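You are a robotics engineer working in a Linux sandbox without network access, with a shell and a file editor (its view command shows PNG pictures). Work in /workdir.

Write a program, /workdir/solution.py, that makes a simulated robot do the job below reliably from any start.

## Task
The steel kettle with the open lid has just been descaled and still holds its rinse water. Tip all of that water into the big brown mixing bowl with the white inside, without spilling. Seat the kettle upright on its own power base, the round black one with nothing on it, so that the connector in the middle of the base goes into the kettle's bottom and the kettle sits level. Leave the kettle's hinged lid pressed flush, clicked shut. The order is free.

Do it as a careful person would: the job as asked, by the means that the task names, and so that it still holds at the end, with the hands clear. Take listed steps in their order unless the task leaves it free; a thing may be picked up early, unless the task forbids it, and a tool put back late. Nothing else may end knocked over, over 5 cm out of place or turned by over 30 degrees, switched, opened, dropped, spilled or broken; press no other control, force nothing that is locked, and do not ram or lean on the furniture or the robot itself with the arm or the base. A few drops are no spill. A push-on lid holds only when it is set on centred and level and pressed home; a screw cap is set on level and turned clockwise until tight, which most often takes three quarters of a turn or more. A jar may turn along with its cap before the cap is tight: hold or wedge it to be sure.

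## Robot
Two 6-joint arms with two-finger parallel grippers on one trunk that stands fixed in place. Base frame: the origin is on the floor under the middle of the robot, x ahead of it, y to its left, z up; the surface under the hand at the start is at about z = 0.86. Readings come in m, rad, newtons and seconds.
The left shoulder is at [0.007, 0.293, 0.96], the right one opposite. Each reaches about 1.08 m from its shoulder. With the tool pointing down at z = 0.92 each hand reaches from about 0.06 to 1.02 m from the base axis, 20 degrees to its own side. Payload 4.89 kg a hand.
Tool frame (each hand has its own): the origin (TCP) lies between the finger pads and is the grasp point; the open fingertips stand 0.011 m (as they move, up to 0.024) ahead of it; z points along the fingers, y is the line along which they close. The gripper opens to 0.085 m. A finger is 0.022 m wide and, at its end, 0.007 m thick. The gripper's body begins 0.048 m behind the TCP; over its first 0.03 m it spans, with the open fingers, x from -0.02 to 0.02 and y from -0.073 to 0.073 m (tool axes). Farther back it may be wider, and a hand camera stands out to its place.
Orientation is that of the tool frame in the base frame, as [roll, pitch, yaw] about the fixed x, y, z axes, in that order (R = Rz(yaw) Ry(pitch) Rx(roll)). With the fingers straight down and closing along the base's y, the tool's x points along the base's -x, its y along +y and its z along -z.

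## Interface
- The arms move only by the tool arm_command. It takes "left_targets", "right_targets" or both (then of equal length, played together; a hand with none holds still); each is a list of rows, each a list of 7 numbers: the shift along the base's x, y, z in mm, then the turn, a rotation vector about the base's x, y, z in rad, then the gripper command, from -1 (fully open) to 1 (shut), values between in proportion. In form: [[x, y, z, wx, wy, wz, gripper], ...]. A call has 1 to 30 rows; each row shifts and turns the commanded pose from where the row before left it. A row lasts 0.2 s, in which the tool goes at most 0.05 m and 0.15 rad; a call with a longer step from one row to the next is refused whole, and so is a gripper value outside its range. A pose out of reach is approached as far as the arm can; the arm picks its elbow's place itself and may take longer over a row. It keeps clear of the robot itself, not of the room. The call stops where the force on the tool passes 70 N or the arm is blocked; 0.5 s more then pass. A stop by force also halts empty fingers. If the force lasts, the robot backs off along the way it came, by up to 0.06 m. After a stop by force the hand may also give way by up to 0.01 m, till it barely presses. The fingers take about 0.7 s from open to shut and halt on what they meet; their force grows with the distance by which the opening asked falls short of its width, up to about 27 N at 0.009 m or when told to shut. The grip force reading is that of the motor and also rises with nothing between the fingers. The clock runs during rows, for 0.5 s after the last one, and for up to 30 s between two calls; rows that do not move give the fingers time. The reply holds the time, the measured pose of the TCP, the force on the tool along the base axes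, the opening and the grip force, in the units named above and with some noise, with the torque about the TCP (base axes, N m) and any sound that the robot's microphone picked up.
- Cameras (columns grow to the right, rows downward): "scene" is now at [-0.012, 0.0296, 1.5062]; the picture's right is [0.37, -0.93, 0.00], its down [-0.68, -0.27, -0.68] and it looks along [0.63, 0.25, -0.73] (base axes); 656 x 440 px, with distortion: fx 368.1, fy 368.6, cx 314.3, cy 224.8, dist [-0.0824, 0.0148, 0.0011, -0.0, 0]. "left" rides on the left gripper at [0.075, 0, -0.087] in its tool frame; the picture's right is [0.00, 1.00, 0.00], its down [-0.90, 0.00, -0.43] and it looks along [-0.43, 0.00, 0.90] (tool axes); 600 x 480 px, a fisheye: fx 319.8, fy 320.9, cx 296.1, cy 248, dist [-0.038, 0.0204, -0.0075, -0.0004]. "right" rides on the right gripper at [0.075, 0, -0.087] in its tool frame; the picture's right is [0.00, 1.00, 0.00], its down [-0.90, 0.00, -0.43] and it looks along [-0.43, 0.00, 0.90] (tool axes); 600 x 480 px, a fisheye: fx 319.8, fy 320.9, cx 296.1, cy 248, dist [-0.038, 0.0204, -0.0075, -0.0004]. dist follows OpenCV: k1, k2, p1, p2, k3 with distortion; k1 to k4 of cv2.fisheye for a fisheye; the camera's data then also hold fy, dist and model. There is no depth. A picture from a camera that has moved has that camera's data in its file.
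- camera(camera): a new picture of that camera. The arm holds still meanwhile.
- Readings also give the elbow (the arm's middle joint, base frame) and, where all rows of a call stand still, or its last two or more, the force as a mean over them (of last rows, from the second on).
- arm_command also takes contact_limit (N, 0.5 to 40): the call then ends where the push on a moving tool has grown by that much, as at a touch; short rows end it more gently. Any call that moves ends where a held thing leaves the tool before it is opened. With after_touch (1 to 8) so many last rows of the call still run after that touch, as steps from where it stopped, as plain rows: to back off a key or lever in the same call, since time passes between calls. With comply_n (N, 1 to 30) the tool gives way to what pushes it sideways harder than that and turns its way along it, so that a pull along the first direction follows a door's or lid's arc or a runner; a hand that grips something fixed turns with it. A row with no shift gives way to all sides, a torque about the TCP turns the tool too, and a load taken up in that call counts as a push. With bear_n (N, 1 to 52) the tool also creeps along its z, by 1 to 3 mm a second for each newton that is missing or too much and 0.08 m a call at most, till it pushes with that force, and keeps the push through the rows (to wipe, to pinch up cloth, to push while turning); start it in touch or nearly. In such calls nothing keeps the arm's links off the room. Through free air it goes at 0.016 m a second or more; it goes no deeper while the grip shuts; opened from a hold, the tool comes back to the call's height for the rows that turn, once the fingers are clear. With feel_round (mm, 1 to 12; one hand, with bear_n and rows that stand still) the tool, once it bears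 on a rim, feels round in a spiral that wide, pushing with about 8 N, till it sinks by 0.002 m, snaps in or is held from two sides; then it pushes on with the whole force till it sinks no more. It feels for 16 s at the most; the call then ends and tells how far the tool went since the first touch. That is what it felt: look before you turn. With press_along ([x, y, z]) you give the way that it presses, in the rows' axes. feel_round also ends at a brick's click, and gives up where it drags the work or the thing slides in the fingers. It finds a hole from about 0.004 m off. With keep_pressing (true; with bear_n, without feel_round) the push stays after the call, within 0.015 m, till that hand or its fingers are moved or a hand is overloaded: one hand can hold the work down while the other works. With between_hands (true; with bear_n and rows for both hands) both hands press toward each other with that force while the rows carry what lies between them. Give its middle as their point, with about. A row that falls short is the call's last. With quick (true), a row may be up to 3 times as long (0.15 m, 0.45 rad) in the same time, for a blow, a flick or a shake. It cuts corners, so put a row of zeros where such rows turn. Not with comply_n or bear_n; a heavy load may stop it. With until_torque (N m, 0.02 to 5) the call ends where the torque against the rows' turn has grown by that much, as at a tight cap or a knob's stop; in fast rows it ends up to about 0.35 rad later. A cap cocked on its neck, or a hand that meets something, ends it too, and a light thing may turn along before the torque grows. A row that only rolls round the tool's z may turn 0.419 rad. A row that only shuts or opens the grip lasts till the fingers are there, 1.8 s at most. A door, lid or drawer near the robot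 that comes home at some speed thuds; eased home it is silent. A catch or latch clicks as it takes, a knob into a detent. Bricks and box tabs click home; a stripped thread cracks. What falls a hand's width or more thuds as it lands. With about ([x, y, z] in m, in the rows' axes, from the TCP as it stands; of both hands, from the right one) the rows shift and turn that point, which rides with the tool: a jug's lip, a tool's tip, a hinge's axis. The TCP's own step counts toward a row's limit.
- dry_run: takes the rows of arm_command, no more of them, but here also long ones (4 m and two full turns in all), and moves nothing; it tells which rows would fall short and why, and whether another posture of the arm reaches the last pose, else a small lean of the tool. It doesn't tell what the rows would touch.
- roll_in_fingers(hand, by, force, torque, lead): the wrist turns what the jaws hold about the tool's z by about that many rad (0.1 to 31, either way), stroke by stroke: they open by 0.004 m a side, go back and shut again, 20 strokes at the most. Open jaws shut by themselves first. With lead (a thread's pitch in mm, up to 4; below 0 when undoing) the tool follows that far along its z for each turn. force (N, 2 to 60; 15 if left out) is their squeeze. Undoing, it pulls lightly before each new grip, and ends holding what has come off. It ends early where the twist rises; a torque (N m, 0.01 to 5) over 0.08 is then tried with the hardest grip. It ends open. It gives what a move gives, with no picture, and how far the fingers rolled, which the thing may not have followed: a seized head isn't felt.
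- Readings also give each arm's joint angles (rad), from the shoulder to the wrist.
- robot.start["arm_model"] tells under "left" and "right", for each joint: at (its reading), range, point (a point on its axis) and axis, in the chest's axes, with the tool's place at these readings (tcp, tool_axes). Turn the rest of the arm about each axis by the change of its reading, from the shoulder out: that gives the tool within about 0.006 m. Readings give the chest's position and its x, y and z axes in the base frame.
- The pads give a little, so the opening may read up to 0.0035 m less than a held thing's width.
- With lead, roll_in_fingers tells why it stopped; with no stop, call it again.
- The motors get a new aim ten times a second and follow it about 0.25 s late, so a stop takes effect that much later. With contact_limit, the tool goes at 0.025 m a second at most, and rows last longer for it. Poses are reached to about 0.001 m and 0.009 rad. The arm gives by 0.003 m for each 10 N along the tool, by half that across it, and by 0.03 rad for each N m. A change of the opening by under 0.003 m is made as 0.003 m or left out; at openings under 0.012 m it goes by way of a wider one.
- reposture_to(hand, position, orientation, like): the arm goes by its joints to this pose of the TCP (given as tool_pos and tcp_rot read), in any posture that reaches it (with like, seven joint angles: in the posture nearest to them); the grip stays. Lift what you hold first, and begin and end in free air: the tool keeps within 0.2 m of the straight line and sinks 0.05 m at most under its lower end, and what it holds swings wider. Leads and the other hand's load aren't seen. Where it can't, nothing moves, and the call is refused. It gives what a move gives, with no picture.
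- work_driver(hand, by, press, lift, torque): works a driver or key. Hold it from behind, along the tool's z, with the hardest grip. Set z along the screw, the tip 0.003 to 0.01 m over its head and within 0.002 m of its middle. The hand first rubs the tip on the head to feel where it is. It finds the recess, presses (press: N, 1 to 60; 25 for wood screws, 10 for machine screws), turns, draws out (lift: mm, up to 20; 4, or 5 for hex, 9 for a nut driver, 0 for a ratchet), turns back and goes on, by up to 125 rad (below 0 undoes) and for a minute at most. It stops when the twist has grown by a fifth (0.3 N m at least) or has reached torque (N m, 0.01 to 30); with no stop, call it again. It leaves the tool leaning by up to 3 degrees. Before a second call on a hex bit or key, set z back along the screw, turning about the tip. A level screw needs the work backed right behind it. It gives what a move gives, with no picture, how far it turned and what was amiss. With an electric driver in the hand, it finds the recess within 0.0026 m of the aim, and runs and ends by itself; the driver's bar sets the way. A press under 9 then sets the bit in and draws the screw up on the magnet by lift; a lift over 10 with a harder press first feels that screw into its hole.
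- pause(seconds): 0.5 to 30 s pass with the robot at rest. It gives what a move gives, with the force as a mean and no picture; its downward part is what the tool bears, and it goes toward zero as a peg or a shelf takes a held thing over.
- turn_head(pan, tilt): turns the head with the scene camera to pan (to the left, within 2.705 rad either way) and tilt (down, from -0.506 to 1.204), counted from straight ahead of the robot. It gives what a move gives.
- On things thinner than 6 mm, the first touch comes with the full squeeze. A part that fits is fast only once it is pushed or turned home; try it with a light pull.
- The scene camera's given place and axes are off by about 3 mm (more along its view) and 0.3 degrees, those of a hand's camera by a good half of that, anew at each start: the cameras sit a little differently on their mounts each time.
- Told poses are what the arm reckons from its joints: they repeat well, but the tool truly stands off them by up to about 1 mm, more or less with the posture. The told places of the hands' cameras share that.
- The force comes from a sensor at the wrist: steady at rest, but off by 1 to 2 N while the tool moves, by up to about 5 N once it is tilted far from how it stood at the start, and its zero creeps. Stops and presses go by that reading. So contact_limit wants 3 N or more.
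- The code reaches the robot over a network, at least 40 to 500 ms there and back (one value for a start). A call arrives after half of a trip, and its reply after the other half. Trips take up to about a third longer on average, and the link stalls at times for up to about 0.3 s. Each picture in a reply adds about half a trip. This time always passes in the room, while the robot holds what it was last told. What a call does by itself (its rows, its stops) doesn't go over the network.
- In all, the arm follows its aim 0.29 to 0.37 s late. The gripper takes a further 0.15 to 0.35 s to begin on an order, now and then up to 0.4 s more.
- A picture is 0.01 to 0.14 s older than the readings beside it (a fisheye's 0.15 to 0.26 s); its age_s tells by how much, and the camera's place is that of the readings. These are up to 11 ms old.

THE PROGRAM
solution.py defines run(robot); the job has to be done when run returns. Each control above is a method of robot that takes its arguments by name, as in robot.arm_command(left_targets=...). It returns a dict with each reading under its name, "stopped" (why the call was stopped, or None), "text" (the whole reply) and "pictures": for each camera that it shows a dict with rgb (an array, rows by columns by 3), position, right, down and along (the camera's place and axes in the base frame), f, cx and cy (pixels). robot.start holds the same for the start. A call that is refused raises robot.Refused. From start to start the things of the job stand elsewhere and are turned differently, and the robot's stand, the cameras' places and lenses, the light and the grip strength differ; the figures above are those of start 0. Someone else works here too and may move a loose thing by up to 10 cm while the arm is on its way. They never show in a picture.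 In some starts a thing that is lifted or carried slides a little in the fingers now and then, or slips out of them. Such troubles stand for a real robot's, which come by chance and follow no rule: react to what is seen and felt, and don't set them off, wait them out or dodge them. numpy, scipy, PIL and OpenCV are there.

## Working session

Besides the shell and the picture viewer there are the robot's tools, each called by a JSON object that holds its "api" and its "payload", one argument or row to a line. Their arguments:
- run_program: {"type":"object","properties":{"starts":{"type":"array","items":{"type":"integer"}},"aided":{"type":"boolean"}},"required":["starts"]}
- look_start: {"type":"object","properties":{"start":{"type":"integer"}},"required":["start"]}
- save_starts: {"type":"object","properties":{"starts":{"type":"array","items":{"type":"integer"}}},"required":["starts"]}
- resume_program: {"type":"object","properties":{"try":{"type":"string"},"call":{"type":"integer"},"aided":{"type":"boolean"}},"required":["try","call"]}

Start 0 reads:
time: 0.0
left_tool_pos: [0.3578, 0.1501, 1.2687]
left_tcp_rot: [-3.14, 0.0, 3.141]
left_contact_force: [0.0, 0.0, 0.0]
left_torque: [0.0, 0.0, 0.0]
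left_opening: 0.0851
left_finger_force: 0.0
left_joint angles: [0.394, -0.213, 0.0, 1.431, 1.22, 1.569, 0.396]
left_elbow: [-0.0248, 0.4479, 1.3749]
right_tool_pos: [0.3605, -0.1439, 1.3102]
right_tcp_rot: [3.141, 0.001, 3.14]
right_contact_force: [0.0, 0.0, 0.0]
right_torque: [0.0, 0.0, 0.0]
right_opening: 0.0851
right_finger_force: 0.0
right_joint angles: [0.408, -0.159, 0.0, 1.274, 1.117, 1.571, 0.41]
right_elbow: [-0.004, -0.44, 1.3799]
chest position: [0.0, -0.0, 0.96]
chest axes: [[1.0, -0.0002, 0.0], [0.0002, 1.0, 0.0], [0.0, 0.0, 1.0]]
head pan, tilt: [0.38, 0.82]
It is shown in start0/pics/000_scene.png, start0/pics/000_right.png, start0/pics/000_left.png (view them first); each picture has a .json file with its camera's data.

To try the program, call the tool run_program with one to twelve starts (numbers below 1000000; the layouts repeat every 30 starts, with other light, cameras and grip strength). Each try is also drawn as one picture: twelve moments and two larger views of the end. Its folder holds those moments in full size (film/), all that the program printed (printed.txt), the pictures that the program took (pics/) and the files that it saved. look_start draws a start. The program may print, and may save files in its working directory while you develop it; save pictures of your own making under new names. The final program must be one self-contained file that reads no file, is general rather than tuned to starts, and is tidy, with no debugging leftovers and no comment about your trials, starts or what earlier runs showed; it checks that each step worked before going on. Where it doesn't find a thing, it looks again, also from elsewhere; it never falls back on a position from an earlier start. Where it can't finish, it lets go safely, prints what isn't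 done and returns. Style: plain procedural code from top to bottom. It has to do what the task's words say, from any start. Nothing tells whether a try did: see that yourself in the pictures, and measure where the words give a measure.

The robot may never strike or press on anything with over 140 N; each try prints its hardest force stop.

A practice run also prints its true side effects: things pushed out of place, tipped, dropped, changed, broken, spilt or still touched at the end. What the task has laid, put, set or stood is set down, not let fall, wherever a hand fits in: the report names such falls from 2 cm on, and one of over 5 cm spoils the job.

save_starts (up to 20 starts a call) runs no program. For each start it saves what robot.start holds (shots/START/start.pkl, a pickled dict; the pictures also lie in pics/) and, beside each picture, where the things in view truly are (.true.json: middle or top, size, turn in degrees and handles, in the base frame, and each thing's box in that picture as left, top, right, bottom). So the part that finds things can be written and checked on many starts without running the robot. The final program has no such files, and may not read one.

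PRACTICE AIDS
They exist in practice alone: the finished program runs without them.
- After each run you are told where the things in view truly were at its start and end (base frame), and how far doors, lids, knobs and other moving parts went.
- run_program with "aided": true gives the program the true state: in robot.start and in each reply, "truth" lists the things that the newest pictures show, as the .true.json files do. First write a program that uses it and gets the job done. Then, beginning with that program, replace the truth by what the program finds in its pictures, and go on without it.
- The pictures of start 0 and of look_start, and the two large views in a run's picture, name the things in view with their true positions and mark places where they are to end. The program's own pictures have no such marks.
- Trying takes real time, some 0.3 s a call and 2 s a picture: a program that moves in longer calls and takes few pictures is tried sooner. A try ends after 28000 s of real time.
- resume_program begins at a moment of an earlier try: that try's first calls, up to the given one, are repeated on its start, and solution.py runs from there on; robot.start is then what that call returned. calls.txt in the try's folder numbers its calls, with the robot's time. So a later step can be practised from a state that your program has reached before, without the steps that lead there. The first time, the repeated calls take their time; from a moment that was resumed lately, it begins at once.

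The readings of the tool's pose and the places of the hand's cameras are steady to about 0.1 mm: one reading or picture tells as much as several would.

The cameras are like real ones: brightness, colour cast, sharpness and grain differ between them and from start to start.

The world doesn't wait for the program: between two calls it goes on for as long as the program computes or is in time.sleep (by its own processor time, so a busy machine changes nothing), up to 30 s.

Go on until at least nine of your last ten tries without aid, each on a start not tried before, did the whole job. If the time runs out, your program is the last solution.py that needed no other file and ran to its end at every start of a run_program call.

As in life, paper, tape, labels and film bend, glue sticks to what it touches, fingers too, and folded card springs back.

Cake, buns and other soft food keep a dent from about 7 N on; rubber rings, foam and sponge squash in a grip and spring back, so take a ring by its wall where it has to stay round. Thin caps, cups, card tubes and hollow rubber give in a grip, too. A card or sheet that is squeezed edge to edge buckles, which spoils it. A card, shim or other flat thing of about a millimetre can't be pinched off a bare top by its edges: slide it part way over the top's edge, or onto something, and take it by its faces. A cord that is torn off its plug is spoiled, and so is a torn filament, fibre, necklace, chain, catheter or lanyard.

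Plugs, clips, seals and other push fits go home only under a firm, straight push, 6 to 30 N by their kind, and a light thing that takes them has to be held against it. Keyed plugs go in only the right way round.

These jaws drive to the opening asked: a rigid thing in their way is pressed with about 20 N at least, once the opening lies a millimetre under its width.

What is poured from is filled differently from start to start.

```bash
cd /workdir && ls -laR . | head -50 && cat start0/pics/*.json; nproc; free -g; python3 -c "import sys,cv2,numpy,scipy;print(sys.version,cv2.__version__,numpy.__version__,scipy.__version__)"
```

```text
.:
total 16
drwxr-xr-x  4 agent agent 4096 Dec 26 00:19 .
drwxr-xr-x 22 root  root  4096 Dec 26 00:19 ..
drwxr-xr-x  2 agent agent 4096 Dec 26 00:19 pics
drwxr-xr-x  3 agent agent 4096 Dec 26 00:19 start0

./pics:
total 8
drwxr-xr-x 2 agent agent 4096 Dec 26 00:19 .
drwxr-xr-x 4 agent agent 4096 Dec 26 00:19 ..

./start0:
total 12
drwxr-xr-x 3 agent agent 4096 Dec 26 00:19 .
drwxr-xr-x 4 agent agent 4096 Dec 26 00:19 ..
drwxr-xr-x 2 agent agent 4096 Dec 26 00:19 pics

./start0/pics:
total 1248
drwxr-xr-x 2 agent agent   4096 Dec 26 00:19 .
drwxr-xr-x 3 agent agent   4096 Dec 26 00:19 ..
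-rw-r--r-- 1 agent agent    268 Jan  1  1970 000_left.json
-rw-r--r-- 1 agent agent 396628 Jan  1  1970 000_left.png
-rw-r--r-- 1 agent agent    273 Jan  1  1970 000_right.json
-rw-r--r-- 1 agent agent 419730 Jan  1  1970 000_right.png
-rw-r--r-- 1 agent agent    274 Jan  1  1970 000_scene.json
-rw-r--r-- 1 agent agent 434697 Jan  1  1970 000_scene.png
{"position": [0.2816, 0.1499, 1.3562], "right": [0.0002, 1.0, -0.0], "down": [0.9023, -0.0001, 0.4312], "along": [0.4312, -0.0, -0.9023], "f": 319.8, "cx": 296.1, "cy": 248.0, "fy": 320.9, "dist": [-0.038, 0.0204, -0.0075, -0.0004], "model": "fisheye", "age_s": 0.219}{"position": [0.2851, -0.1443, 1.3973], "right": [0.0019, 1.0, 0.0012], "down": [0.9017, -0.0022, 0.4325], "along": [0.4325, 0.0003, -0.9017], "f": 319.8, "cx": 296.1, "cy": 248.0, "fy": 320.9, "dist": [-0.038, 0.0204, -0.0075, -0.0004], "model": "fisheye", "age_s": 0.251}{"position": [-0.012, 0.0296, 1.5062], "right": [0.3715, -0.9284, 0.0], "down": [-0.6791, -0.2718, -0.6819], "along": [0.6331, 0.2533, -0.7315], "f": 368.1, "cx": 314.3, "cy": 224.8, "fy": 368.6, "dist": [-0.0824, 0.0148, 0.0011, -0.0, 0], "model": "radial", "age_s": 0.027}2
               total        used        free      shared  buff/cache   available
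Mem:               3           0           3           0           0           3
Swap:              0           0           0
3.13.15 (main, Aug  5 2026, 12:25:43) [GCC 15.3.0] 4.12.0 2.3.5 1.16.1
```

View /workdir/start0/pics/000_scene.png

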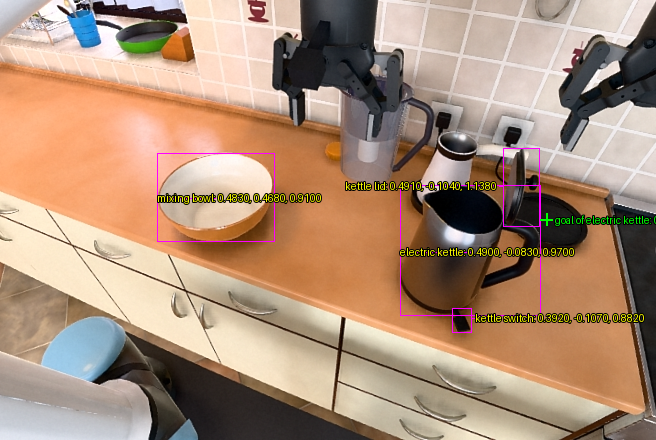

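View /workdir/start0/pics/000_right.png

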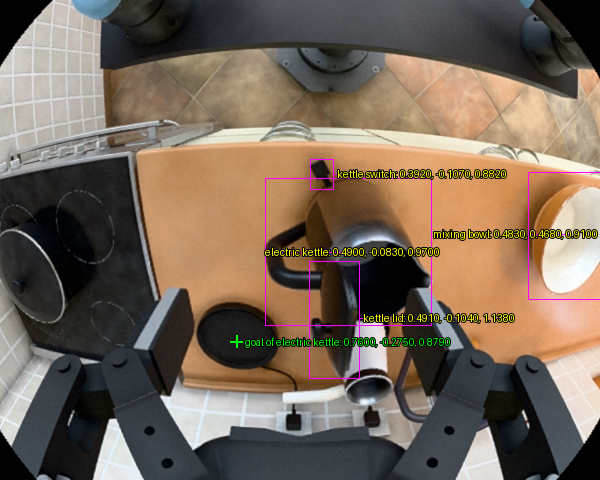

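View /workdir/start0/pics/000_left.png

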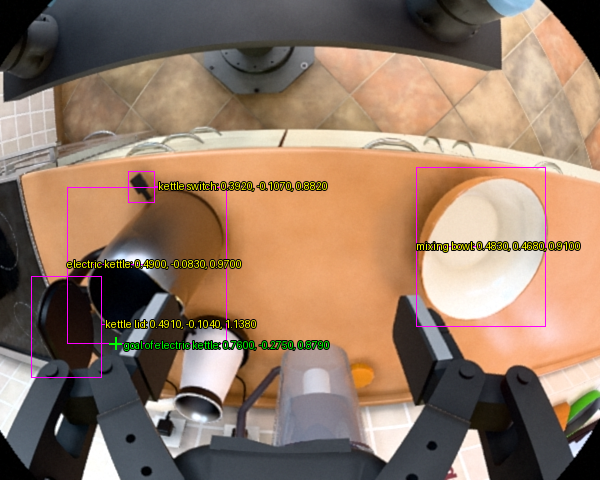

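{"api": "save_starts", "payload": {
  "starts": [0,1,2,3,4,5,6,7,8,9,10,11,12,13,14,15,16,17,18,19]
}}

```text
shots/0: start.pkl, pics/000_scene.true.json, pics/000_right.true.json, pics/000_left.true.json
shots/1: start.pkl, pics/000_scene.true.json, pics/000_right.true.json, pics/000_left.true.json
shots/2: start.pkl, pics/000_scene.true.json, pics/000_right.true.json, pics/000_left.true.json
shots/3: start.pkl, pics/000_scene.true.json, pics/000_right.true.json, pics/000_left.true.json
shots/4: start.pkl, pics/000_scene.true.json, pics/000_right.true.json, pics/000_left.true.json
shots/5: start.pkl, pics/000_scene.true.json, pics/000_right.true.json, pics/000_left.true.json
shots/6: start.pkl, pics/000_scene.true.json, pics/000_right.true.json, pics/000_left.true.json
shots/7: start.pkl, pics/000_scene.true.json, pics/000_right.true.json, pics/000_left.true.json
shots/8: start.pkl, pics/000_scene.true.json, pics/000_right.true.json, pics/000_left.true.json
shots/9: start.pkl, pics/000_scene.true.json, pics/000_right.true.json, pics/000_left.true.json
shots/10: start.pkl, pics/000_scene.true.json, pics/000_right.true.json, pics/000_left.true.json
shots/11: start.pkl, pics/000_scene.true.json, pics/000_right.true.json, pics/000_left.true.json
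shots/12: start.pkl, pics/000_scene.true.json, pics/000_right.true.json, pics/000_left.true.json
shots/13: start.pkl, pics/000_scene.true.json, pics/000_right.true.json, pics/000_left.true.json
shots/14: start.pkl, pics/000_scene.true.json, pics/000_right.true.json, pics/000_left.true.json
shots/15: start.pkl, pics/000_scene.true.json, pics/000_right.true.json, pics/000_left.true.json
shots/16: start.pkl, pics/000_scene.true.json, pics/000_right.true.json, pics/000_left.true.json
shots/17: start.pkl, pics/000_scene.true.json, pics/000_right.true.json, pics/000_left.true.json
shots/18: start.pkl, pics/000_scene.true.json, pics/000_right.true.json, pics/000_left.true.json
shots/19: start.pkl, pics/000_scene.true.json, pics/000_right.true.json, pics/000_left.true.json
```

```bash
cd /workdir && ls -R shots/0; for f in shots/0/pics/*.true.json; do echo $f; cat $f; echo; done; python3 -c "
import pickle
d=pickle.load(open('shots/0/start.pkl','rb'))
for k,v in d.items():
    if k=='pictures':
        for c,p in v.items(): print(c,{a:(b if a!='rgb' else b.shape) for a,b in p.items()})
    else: print(k,repr(v))
"
```

```text
shots/0:
pics
start.pkl

shots/0/pics:
000_left.json
000_left.png
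000_left.true.json
000_right.json
000_right.png
000_right.true.json
000_scene.json
000_scene.png
000_scene.true.json
shots/0/pics/000_left.true.json
{"time_s": 0.0, "things": [{"name": "electric kettle", "centre": [0.49, -0.083, 0.97], "size": [0.225, 0.16, 0.22], "yaw": -90.0, "tilt": 0, "foot_top_z": [0.86, 1.08], "handles": [[0.49, -0.176, 1.0]], "box": [67, 187, 226, 343]}, {"name": "mixing bowl", "centre": [0.483, 0.468, 0.91], "size": [0.26, 0.26, 0.101], "yaw": -66.0, "tilt": 0, "foot_top_z": [0.86, 0.961], "box": [416, 167, 545, 326]}, {"name": "kettle base", "top": [0.76, -0.275, 0.877], "size": [0.02, 0.02], "yaw": -90.0}, {"name": "kettle lid", "centre": [0.491, -0.104, 1.138], "handles": [[0.49, -0.126, 1.158]], "moves": "turns", "axis": [1.0, 0.0, 0.0], "pivot": [0.49, -0.113, 1.079], "now": 81.8, "shut_open": [0.0, 82.0], "box": [31, 276, 101, 377]}, {"name": "kettle switch", "centre": [0.392, -0.107, 0.882], "handles": [[0.387, -0.109, 0.886]], "moves": "turns", "axis": [0.5, -0.87, 0.0], "pivot": [0.426, -0.087, 0.882], "now": 0.0, "shut_open": [0.0, 14.0], "box": [128, 171, 154, 202]}]}
shots/0/pics/000_right.true.json
{"time_s": 0.0, "things": [{"name": "electric kettle", "centre": [0.49, -0.083, 0.97], "size": [0.225, 0.16, 0.22], "yaw": -90.0, "tilt": 0, "foot_top_z": [0.86, 1.08], "handles": [[0.49, -0.176, 1.0]], "box": [265, 178, 431, 325]}, {"name": "mixing bowl", "centre": [0.483, 0.468, 0.91], "size": [0.26, 0.26, 0.101], "yaw": -66.0, "tilt": 0, "foot_top_z": [0.86, 0.961], "box": [528, 172, 612, 299]}, {"name": "kettle base", "top": [0.76, -0.275, 0.877], "size": [0.02, 0.02], "yaw": -90.0}, {"name": "kettle lid", "centre": [0.491, -0.104, 1.138], "handles": [[0.49, -0.126, 1.158]], "moves": "turns", "axis": [1.0, 0.0, 0.0], "pivot": [0.49, -0.113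, 1.079], "now": 81.8, "shut_open": [0.0, 82.0], "box": [309, 261, 359, 378]}, {"name": "kettle switch", "centre": [0.392, -0.107, 0.882], "handles": [[0.387, -0.109, 0.886]], "moves": "turns", "axis": [0.5, -0.87, 0.0], "pivot": [0.426, -0.087, 0.882], "now": 0.0, "shut_open": [0.0, 14.0], "box": [310, 159, 333, 189]}]}
shots/0/pics/000_scene.true.json
{"time_s": 0.0, "things": [{"name": "electric kettle", "centre": [0.49, -0.083, 0.97], "size": [0.225, 0.16, 0.22], "yaw": -90.0, "tilt": 0, "foot_top_z": [0.86, 1.08], "handles": [[0.49, -0.176, 1.0]], "box": [400, 185, 540, 315]}, {"name": "mixing bowl", "centre": [0.483, 0.468, 0.91], "size": [0.26, 0.26, 0.101], "yaw": -66.0, "tilt": 0, "foot_top_z": [0.86, 0.961], "box": [157, 153, 274, 241]}, {"name": "kettle base", "top": [0.76, -0.275, 0.877], "size": [0.02, 0.02], "yaw": -90.0}, {"name": "kettle lid", "centre": [0.491, -0.104, 1.138], "handles": [[0.49, -0.126, 1.158]], "moves": "turns", "axis": [1.0, 0.0, 0.0], "pivot": [0.49, -0.113, 1.079], "now": 81.8, "shut_open": [0.0, 82.0], "box": [503, 148, 539, 226]}, {"name": "kettle switch", "centre": [0.392, -0.107, 0.882], "handles": [[0.387, -0.109, 0.886]], "moves": "turns", "axis": [0.5, -0.87, 0.0], "pivot": [0.426, -0.087, 0.882], "now": 0.0, "shut_open": [0.0, 14.0], "box": [452, 308, 471, 332]}]}
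stopped None
text 'time: 0.0\nleft_tool_pos: [0.3578, 0.1501, 1.2687]\nleft_tcp_rot: [-3.14, 0.0, 3.141]\nleft_contact_force: [0.0, 0.0, 0.0]\nleft_torque: [0.0, 0.0, 0.0]\nleft_opening: 0.0851\nleft_finger_force: 0.0\nleft_joint angles: [0.394, -0.213, 0.0, 1.431, 1.22, 1.569, 0.396]\nleft_elbow: [-0.0248, 0.4479, 1.3749]\nright_tool_pos: [0.3605, -0.1439, 1.3102]\nright_tcp_rot: [3.141, 0.001, 3.14]\nright_contact_force: [0.0, 0.0, 0.0]\nright_torque: [0.0, 0.0, 0.0]\nright_opening: 0.0851\nright_finger_force: 0.0\nright_joint angles: [0.408, -0.159, 0.0, 1.274, 1.117, 1.571, 0.41]\nright_elbow: [-0.004, -0.44, 1.3799]\nchest position: [0.0, -0.0, 0.96]\nchest axes: [[1.0, -0.0002, 0.0], [0.0002, 1.0, 0.0], [0.0, 0.0, 1.0]]\nhead pan, tilt: [0.38, 0.82]'
time 0.0
left_tool_pos [0.3578, 0.1501, 1.2687]
left_tcp_rot [-3.14, 0.0, 3.141]
left_contact_force [0.0, 0.0, 0.0]
left_torque [0.0, 0.0, 0.0]
left_opening 0.0851
left_finger_force 0.0
left_joint angles [0.394, -0.213, 0.0, 1.431, 1.22, 1.569, 0.396]
left_elbow [-0.0248, 0.4479, 1.3749]
right_tool_pos [0.3605, -0.1439, 1.3102]
right_tcp_rot [3.141, 0.001, 3.14]
right_contact_force [0.0, 0.0, 0.0]
right_torque [0.0, 0.0, 0.0]
right_opening 0.0851
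right_finger_force 0.0
right_joint angles [0.408, -0.159, 0.0, 1.274, 1.117, 1.571, 0.41]
right_elbow [-0.004, -0.44, 1.3799]
chest position [0.0, -0.0, 0.96]
chest axes [[1.0, -0.0002, 0.0], [0.0002, 1.0, 0.0], [0.0, 0.0, 1.0]]
head pan, tilt [0.38, 0.82]
scene {'position': array([-0.012 ,  0.0296,  1.5062]), 'right': array([ 0.3715, -0.9284,  0.    ]), 'down': array([-0.6791, -0.2718, -0.6819]), 'along': array([ 0.6331,  0.2533, -0.7315]), 'f': 368.1, 'cx': 314.3, 'cy': 224.8, 'fy': 368.6, 'dist': array([-0.0824,  0.0148,  0.0011, -0.    ,  0.    ]), 'model': 'radial', 'age_s': 0.027, 'rgb': (440, 656, 3)}
right {'position': array([ 0.2851, -0.1443,  1.3973]), 'right': array([0.0019, 1.    , 0.0012]), 'down': array([ 0.9017, -0.0022,  0.4325]), 'along': array([ 4.325e-01,  3.000e-04, -9.017e-01]), 'f': 319.8, 'cx': 296.1, 'cy': 248.0, 'fy': 320.9, 'dist': array([-0.038 ,  0.0204, -0.0075, -0.0004]), 'model': 'fisheye', 'age_s': 0.251, 'rgb': (480, 600, 3)}
left {'position': array([0.2816, 0.1499, 1.3562]), 'right': array([ 2.e-04,  1.e+00, -0.e+00]), 'down': array([ 9.023e-01, -1.000e-04,  4.312e-01]), 'along': array([ 0.4312, -0.    , -0.9023]), 'f': 319.8, 'cx': 296.1, 'cy': 248.0, 'fy': 320.9, 'dist': array([-0.038 ,  0.0204, -0.0075, -0.0004]), 'model': 'fisheye', 'age_s': 0.219, 'rgb': (480, 600, 3)}
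arm_model {'left': {'at': [0.39497, -0.21241, 0.0, 1.431, 1.21929, 1.5694, 0.39567], 'range': [[-2.96706, 2.96706], [-1.65806, 1.95477], [0.0, 0.0], [0.03491, 2.86234], [-1.15192, 4.76475], [-2.96706, 2.96706], [-3.05433, 3.05433]], 'point': [[0.06, 0.42, 0.0], [0.0069, 0.2926, 0.0], [0.0069, 0.2926, 0.0], [-0.0254, 0.448, 0.4155], [0.3143, 0.3064, 0.5506], [0.2654, 0.1892, 0.5506], [0.3577, 0.1506, 0.4507]], 'axis': [[0.0, 0.0, -1.0], [0.3847, 0.923, 0.0], [0.0, 0.0, 0.0], [0.3847, 0.923, 0.0], [-0.3847, -0.923, 0.0], [0.923, -0.3847, 0.0005], [0.0, 0.0015, 1.0]], 'slides': [False, False, False, False, False, False, False], 'tcp': [0.3577, 0.1504, 0.3087], 'tool_axes': [[-1.0, -0.0007, 0.0], [-0.0007, 1.0, -0.0015], [0.0, -0.0015, -1.0]]}, 'right': {'at': [0.40876, -0.1583, 0.0, 1.27357, 1.11684, 1.57149, 0.40963], 'range': [[-2.96706, 2.96706], [-1.65806, 1.95477], [0.0, 0.0], [0.03491, 2.86234], [-1.15192, 4.76475], [-2.96706, 2.96706], [-3.05433, 3.05433]], 'point': [[0.06, -0.42, 0.0], [0.0051, -0.2934, 0.0], [0.0051, -0.2934, 0.0], [-0.0042, -0.4402, 0.4197], [0.3188, -0.3003, 0.5921], [0.2683, -0.1837, 0.5921], [0.3602, -0.144, 0.4923]], 'axis': [[0.0, 0.0, 1.0], [-0.3975, 0.9176, 0.0], [0.0, 0.0, 0.0], [-0.3975, 0.9176, 0.0], [0.3975, -0.9176, 0.0], [-0.9176, -0.3975, -0.0015], [0.0016, 0.0, -1.0]], 'slides': [False, False, False, False, False, False, False], 'tcp': [0.3605, -0.144, 0.3502], 'tool_axes': [[-1.0, 0.0008, -0.0016], [0.0008, 1.0, 0.0], [0.0016, 0.0, -1.0]]}}
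```

```bash
cd /workdir && cat > tab.py <<'E'
import json,glob,pickle,sys,os
import numpy as np
for s in sorted(int(x) for x in os.listdir('shots')):
    d=pickle.load(open(f'shots/{s}/start.pkl','rb'))
    T={}
    for c in ('scene','left','right'):
        for t in json.load(open(f'shots/{s}/pics/000_{c}.true.json'))['things']: T[t['name']]=t
    k=T.get('electric kettle');b=T.get('mixing bowl');ba=T.get('kettle base');l=T.get('kettle lid')
    print(s,'K',k['centre'],k['size'],k['yaw'],'h',k['handles'],'| B',b['centre'],b['size'][::2],'| base',ba and ba['top'],'| lid',l['now'],'head',d['head pan, tilt'], [n for n in T if n not in('electric kettle','mixing bowl','kettle base','kettle lid','kettle switch')])
    print('    ',d['left_tool_pos'],d['right_tool_pos'],d['chest position'],d['chest axes'][0])
E
python3 tab.py
python3 -c "
from PIL import Image
for k in range(2):
    W=Image.new('RGB',(656*3,440*4))
    for i in range(12):
        s=k*12+i
        if s<20: W.paste(Image.open(f'shots/{s}/pics/000_scene.png'),((i%3)*656,(i//3)*440))
    W.save(f'/tmp/m{k}.png')
"
```

```text
0 K [0.49, -0.083, 0.97] [0.225, 0.16, 0.22] -90.0 h [[0.49, -0.176, 1.0]] | B [0.483, 0.468, 0.91] [0.26, 0.101] | base [0.76, -0.275, 0.877] | lid 81.8 head [0.38, 0.82] []
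     [0.3578, 0.1501, 1.2687] [0.3605, -0.1439, 1.3102] [0.0, -0.0, 0.96] [1.0, -0.0002, 0.0]
1 K [0.49, -0.082, 0.97] [0.225, 0.16, 0.22] -90.0 h [[0.49, -0.176, 1.0]] | B [0.499, 0.303, 0.91] [0.26, 0.101] | base [0.76, -0.275, 0.877] | lid 81.8 head [0.241, 0.799] []
     [0.3617, 0.1398, 1.3387] [0.3435, -0.1806, 1.3011] [-0.0001, 0.0002, 0.9601] [1.0, 0.0, 0.0]
2 K [0.49, -0.083, 0.97] [0.225, 0.16, 0.22] -90.0 h [[0.49, -0.176, 1.0]] | B [0.49, 0.35, 0.91] [0.26, 0.101] | base [0.76, -0.275, 0.877] | lid 81.8 head [0.08, 0.763] []
     [0.3753, 0.0965, 1.2685] [0.417, -0.2268, 1.2689] [-0.0001, -0.0001, 0.96] [1.0, -0.0002, 0.0]
3 K [0.49, -0.133, 0.97] [0.225, 0.16, 0.22] -90.0 h [[0.49, -0.226, 1.0]] | B [0.518, 0.272, 0.91] [0.26, 0.101] | base [0.76, -0.325, 0.877] | lid 81.8 head [0.101, 0.89] []
     [0.3698, 0.1169, 1.2683] [0.3208, -0.218, 1.3217] [0.0002, -0.0, 0.96] [1.0, -0.0002, 0.0]
4 K [0.49, -0.033, 0.97] [0.225, 0.16, 0.22] -90.0 h [[0.49, -0.126, 1.0]] | B [0.608, 0.536, 0.91] [0.26, 0.101] | base [0.76, -0.225, 0.877] | lid 81.8 head [0.33, 0.894] []
     [0.3462, 0.1755, 1.3349] [0.371, -0.1132, 1.2674] [0.0001, 0.0, 0.9599] [1.0, -0.0002, 0.0]
5 K [0.54, -0.033, 0.97] [0.225, 0.16, 0.22] -90.0 h [[0.54, -0.126, 1.0]] | B [0.543, 0.417, 0.91] [0.26, 0.101] | base [0.81, -0.225, 0.877] | lid 81.8 head [0.255, 0.862] []
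     [0.3394, 0.1876, 1.2934] [0.3648, -0.1324, 1.3037] [0.0001, -0.0001, 0.96] [1.0, -0.0002, 0.0]
6 K [0.54, -0.082, 0.97] [0.225, 0.16, 0.22] -90.0 h [[0.54, -0.176, 1.0]] | B [0.611, 0.384, 0.91] [0.26, 0.101] | base [0.81, -0.275, 0.877] | lid 81.8 head [0.08, 0.686] []
     [0.36, 0.1452, 1.315] [0.3471, -0.1735, 1.3154] [0.0, -0.0, 0.9599] [1.0, 0.0, 0.0]
7 K [0.49, -0.033, 0.97] [0.225, 0.16, 0.22] -90.0 h [[0.49, -0.126, 1.0]] | B [0.457, 0.435, 0.91] [0.26, 0.101] | base [0.76, -0.225, 0.877] | lid 81.8 head [0.333, 0.716] []
     [0.3462, 0.175, 1.3166] [0.3567, -0.1504, 1.2682] [0.0, -0.0001, 0.9599] [1.0, -0.0002, 0.0]
8 K [0.49, -0.132, 0.97] [0.225, 0.16, 0.22] -90.0 h [[0.49, -0.226, 1.0]] | B [0.547, 0.283, 0.91] [0.26, 0.101] | base [0.76, -0.325, 0.877] | lid 81.8 head [0.101, 0.853] []
     [0.3835, 0.0581, 1.268] [0.4695, -0.3064, 1.2678] [-0.0, 0.0, 0.9599] [1.0, 0.0, 0.0]
9 K [0.54, -0.132, 0.97] [0.225, 0.16, 0.22] -90.0 h [[0.54, -0.226, 1.0]] | B [0.589, 0.302, 0.91] [0.26, 0.101] | base [0.81, -0.325, 0.877] | lid 81.8 head [0.222, 0.859] []
     [0.3834, 0.0607, 1.2686] [0.4261, -0.2071, 1.2684] [-0.0, -0.0001, 0.9601] [1.0, 0.0, 0.0]
10 K [0.49, -0.033, 0.97] [0.225, 0.16, 0.22] -90.0 h [[0.49, -0.126, 1.0]] | B [0.596, 0.545, 0.91] [0.26, 0.101] | base [0.76, -0.225, 0.877] | lid 81.8 head [0.36, 0.84] []
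     [0.3306, 0.2042, 1.3555] [0.3708, -0.1143, 1.2687] [-0.0, 0.0, 0.96] [1.0, -0.0002, 0.0]
11 K [0.49, -0.133, 0.97] [0.225, 0.16, 0.22] -90.0 h [[0.49, -0.226, 1.0]] | B [0.493, 0.41, 0.91] [0.26, 0.101] | base [0.76, -0.325, 0.877] | lid 81.8 head [0.222, 0.826] []
     [0.3739, 0.1023, 1.2954] [0.3525, -0.1637, 1.3017] [-0.0001, 0.0001, 0.96] [1.0, -0.0002, 0.0]
12 K [0.49, -0.083, 0.97] [0.225, 0.16, 0.22] -90.0 h [[0.49, -0.176, 1.0]] | B [0.466, 0.48, 0.91] [0.26, 0.101] | base [0.76, -0.275, 0.877] | lid 81.8 head [0.337, 0.86] []
     [0.3596, 0.1461, 1.2684] [0.3593, -0.1469, 1.2686] [0.0, 0.0, 0.9601] [1.0, -0.0002, 0.0]
13 K [0.49, -0.133, 0.97] [0.225, 0.16, 0.22] -90.0 h [[0.49, -0.226, 1.0]] | B [0.511, 0.367, 0.91] [0.26, 0.101] | base [0.76, -0.325, 0.877] | lid 81.8 head [0.091, 0.733] []
     [0.3673, 0.1251, 1.2689] [0.3279, -0.2069, 1.3339] [0.0001, 0.0002, 0.9601] [1.0, -0.0002, 0.0]
14 K [0.49, -0.082, 0.97] [0.225, 0.16, 0.22] -90.0 h [[0.49, -0.176, 1.0]] | B [0.468, 0.395, 0.91] [0.26, 0.101] | base [0.76, -0.275, 0.877] | lid 81.8 head [0.202, 0.815] []
     [0.3664, 0.1268, 1.302] [0.3339, -0.1969, 1.3061] [-0.0, 0.0, 0.9599] [1.0, 0.0, 0.0]
15 K [0.44, -0.133, 0.97] [0.225, 0.16, 0.22] -90.0 h [[0.44, -0.226, 1.0]] | B [0.476, 0.345, 0.91] [0.26, 0.101] | base [0.71, -0.325, 0.877] | lid 81.8 head [0.208, 0.946] ['coffee pot switch']
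     [0.3703, 0.1152, 1.33] [0.4209, -0.2179, 1.2686] [0.0002, 0.0, 0.9599] [1.0, -0.0002, 0.0]
16 K [0.49, -0.083, 0.97] [0.225, 0.16, 0.22] -90.0 h [[0.49, -0.176, 1.0]] | B [0.508, 0.35, 0.91] [0.26, 0.101] | base [0.76, -0.275, 0.877] | lid 81.8 head [0.244, 0.744] []
     [0.3657, 0.1288, 1.2686] [0.3273, -0.2071, 1.3263] [-0.0001, -0.0, 0.9601] [1.0, -0.0002, 0.0]
17 K [0.49, -0.083, 0.97] [0.225, 0.16, 0.22] -90.0 h [[0.49, -0.176, 1.0]] | B [0.481, 0.36, 0.91] [0.26, 0.101] | base [0.76, -0.275, 0.877] | lid 81.8 head [0.14, 0.848] []
     [0.3623, 0.1377, 1.2683] [0.3289, -0.2056, 1.3272] [-0.0, 0.0003, 0.96] [1.0, -0.0002, 0.0]
18 K [0.49, -0.082, 0.97] [0.225, 0.16, 0.22] -90.0 h [[0.49, -0.176, 1.0]] | B [0.531, 0.328, 0.91] [0.26, 0.101] | base [0.76, -0.275, 0.877] | lid 81.8 head [0.117, 0.857] []
     [0.3781, 0.0884, 1.2686] [0.3438, -0.1802, 1.2972] [-0.0001, 0.0002, 0.96] [1.0, 0.0, 0.0]
19 K [0.44, -0.082, 0.97] [0.225, 0.16, 0.22] -90.0 h [[0.44, -0.176, 1.0]] | B [0.452, 0.394, 0.91] [0.26, 0.101] | base [0.71, -0.275, 0.877] | lid 81.8 head [0.295, 0.862] []
     [0.3734, 0.1056, 1.269] [0.3838, -0.2821, 1.2686] [0.0003, -0.0, 0.9601] [1.0, 0.0, 0.0]
```

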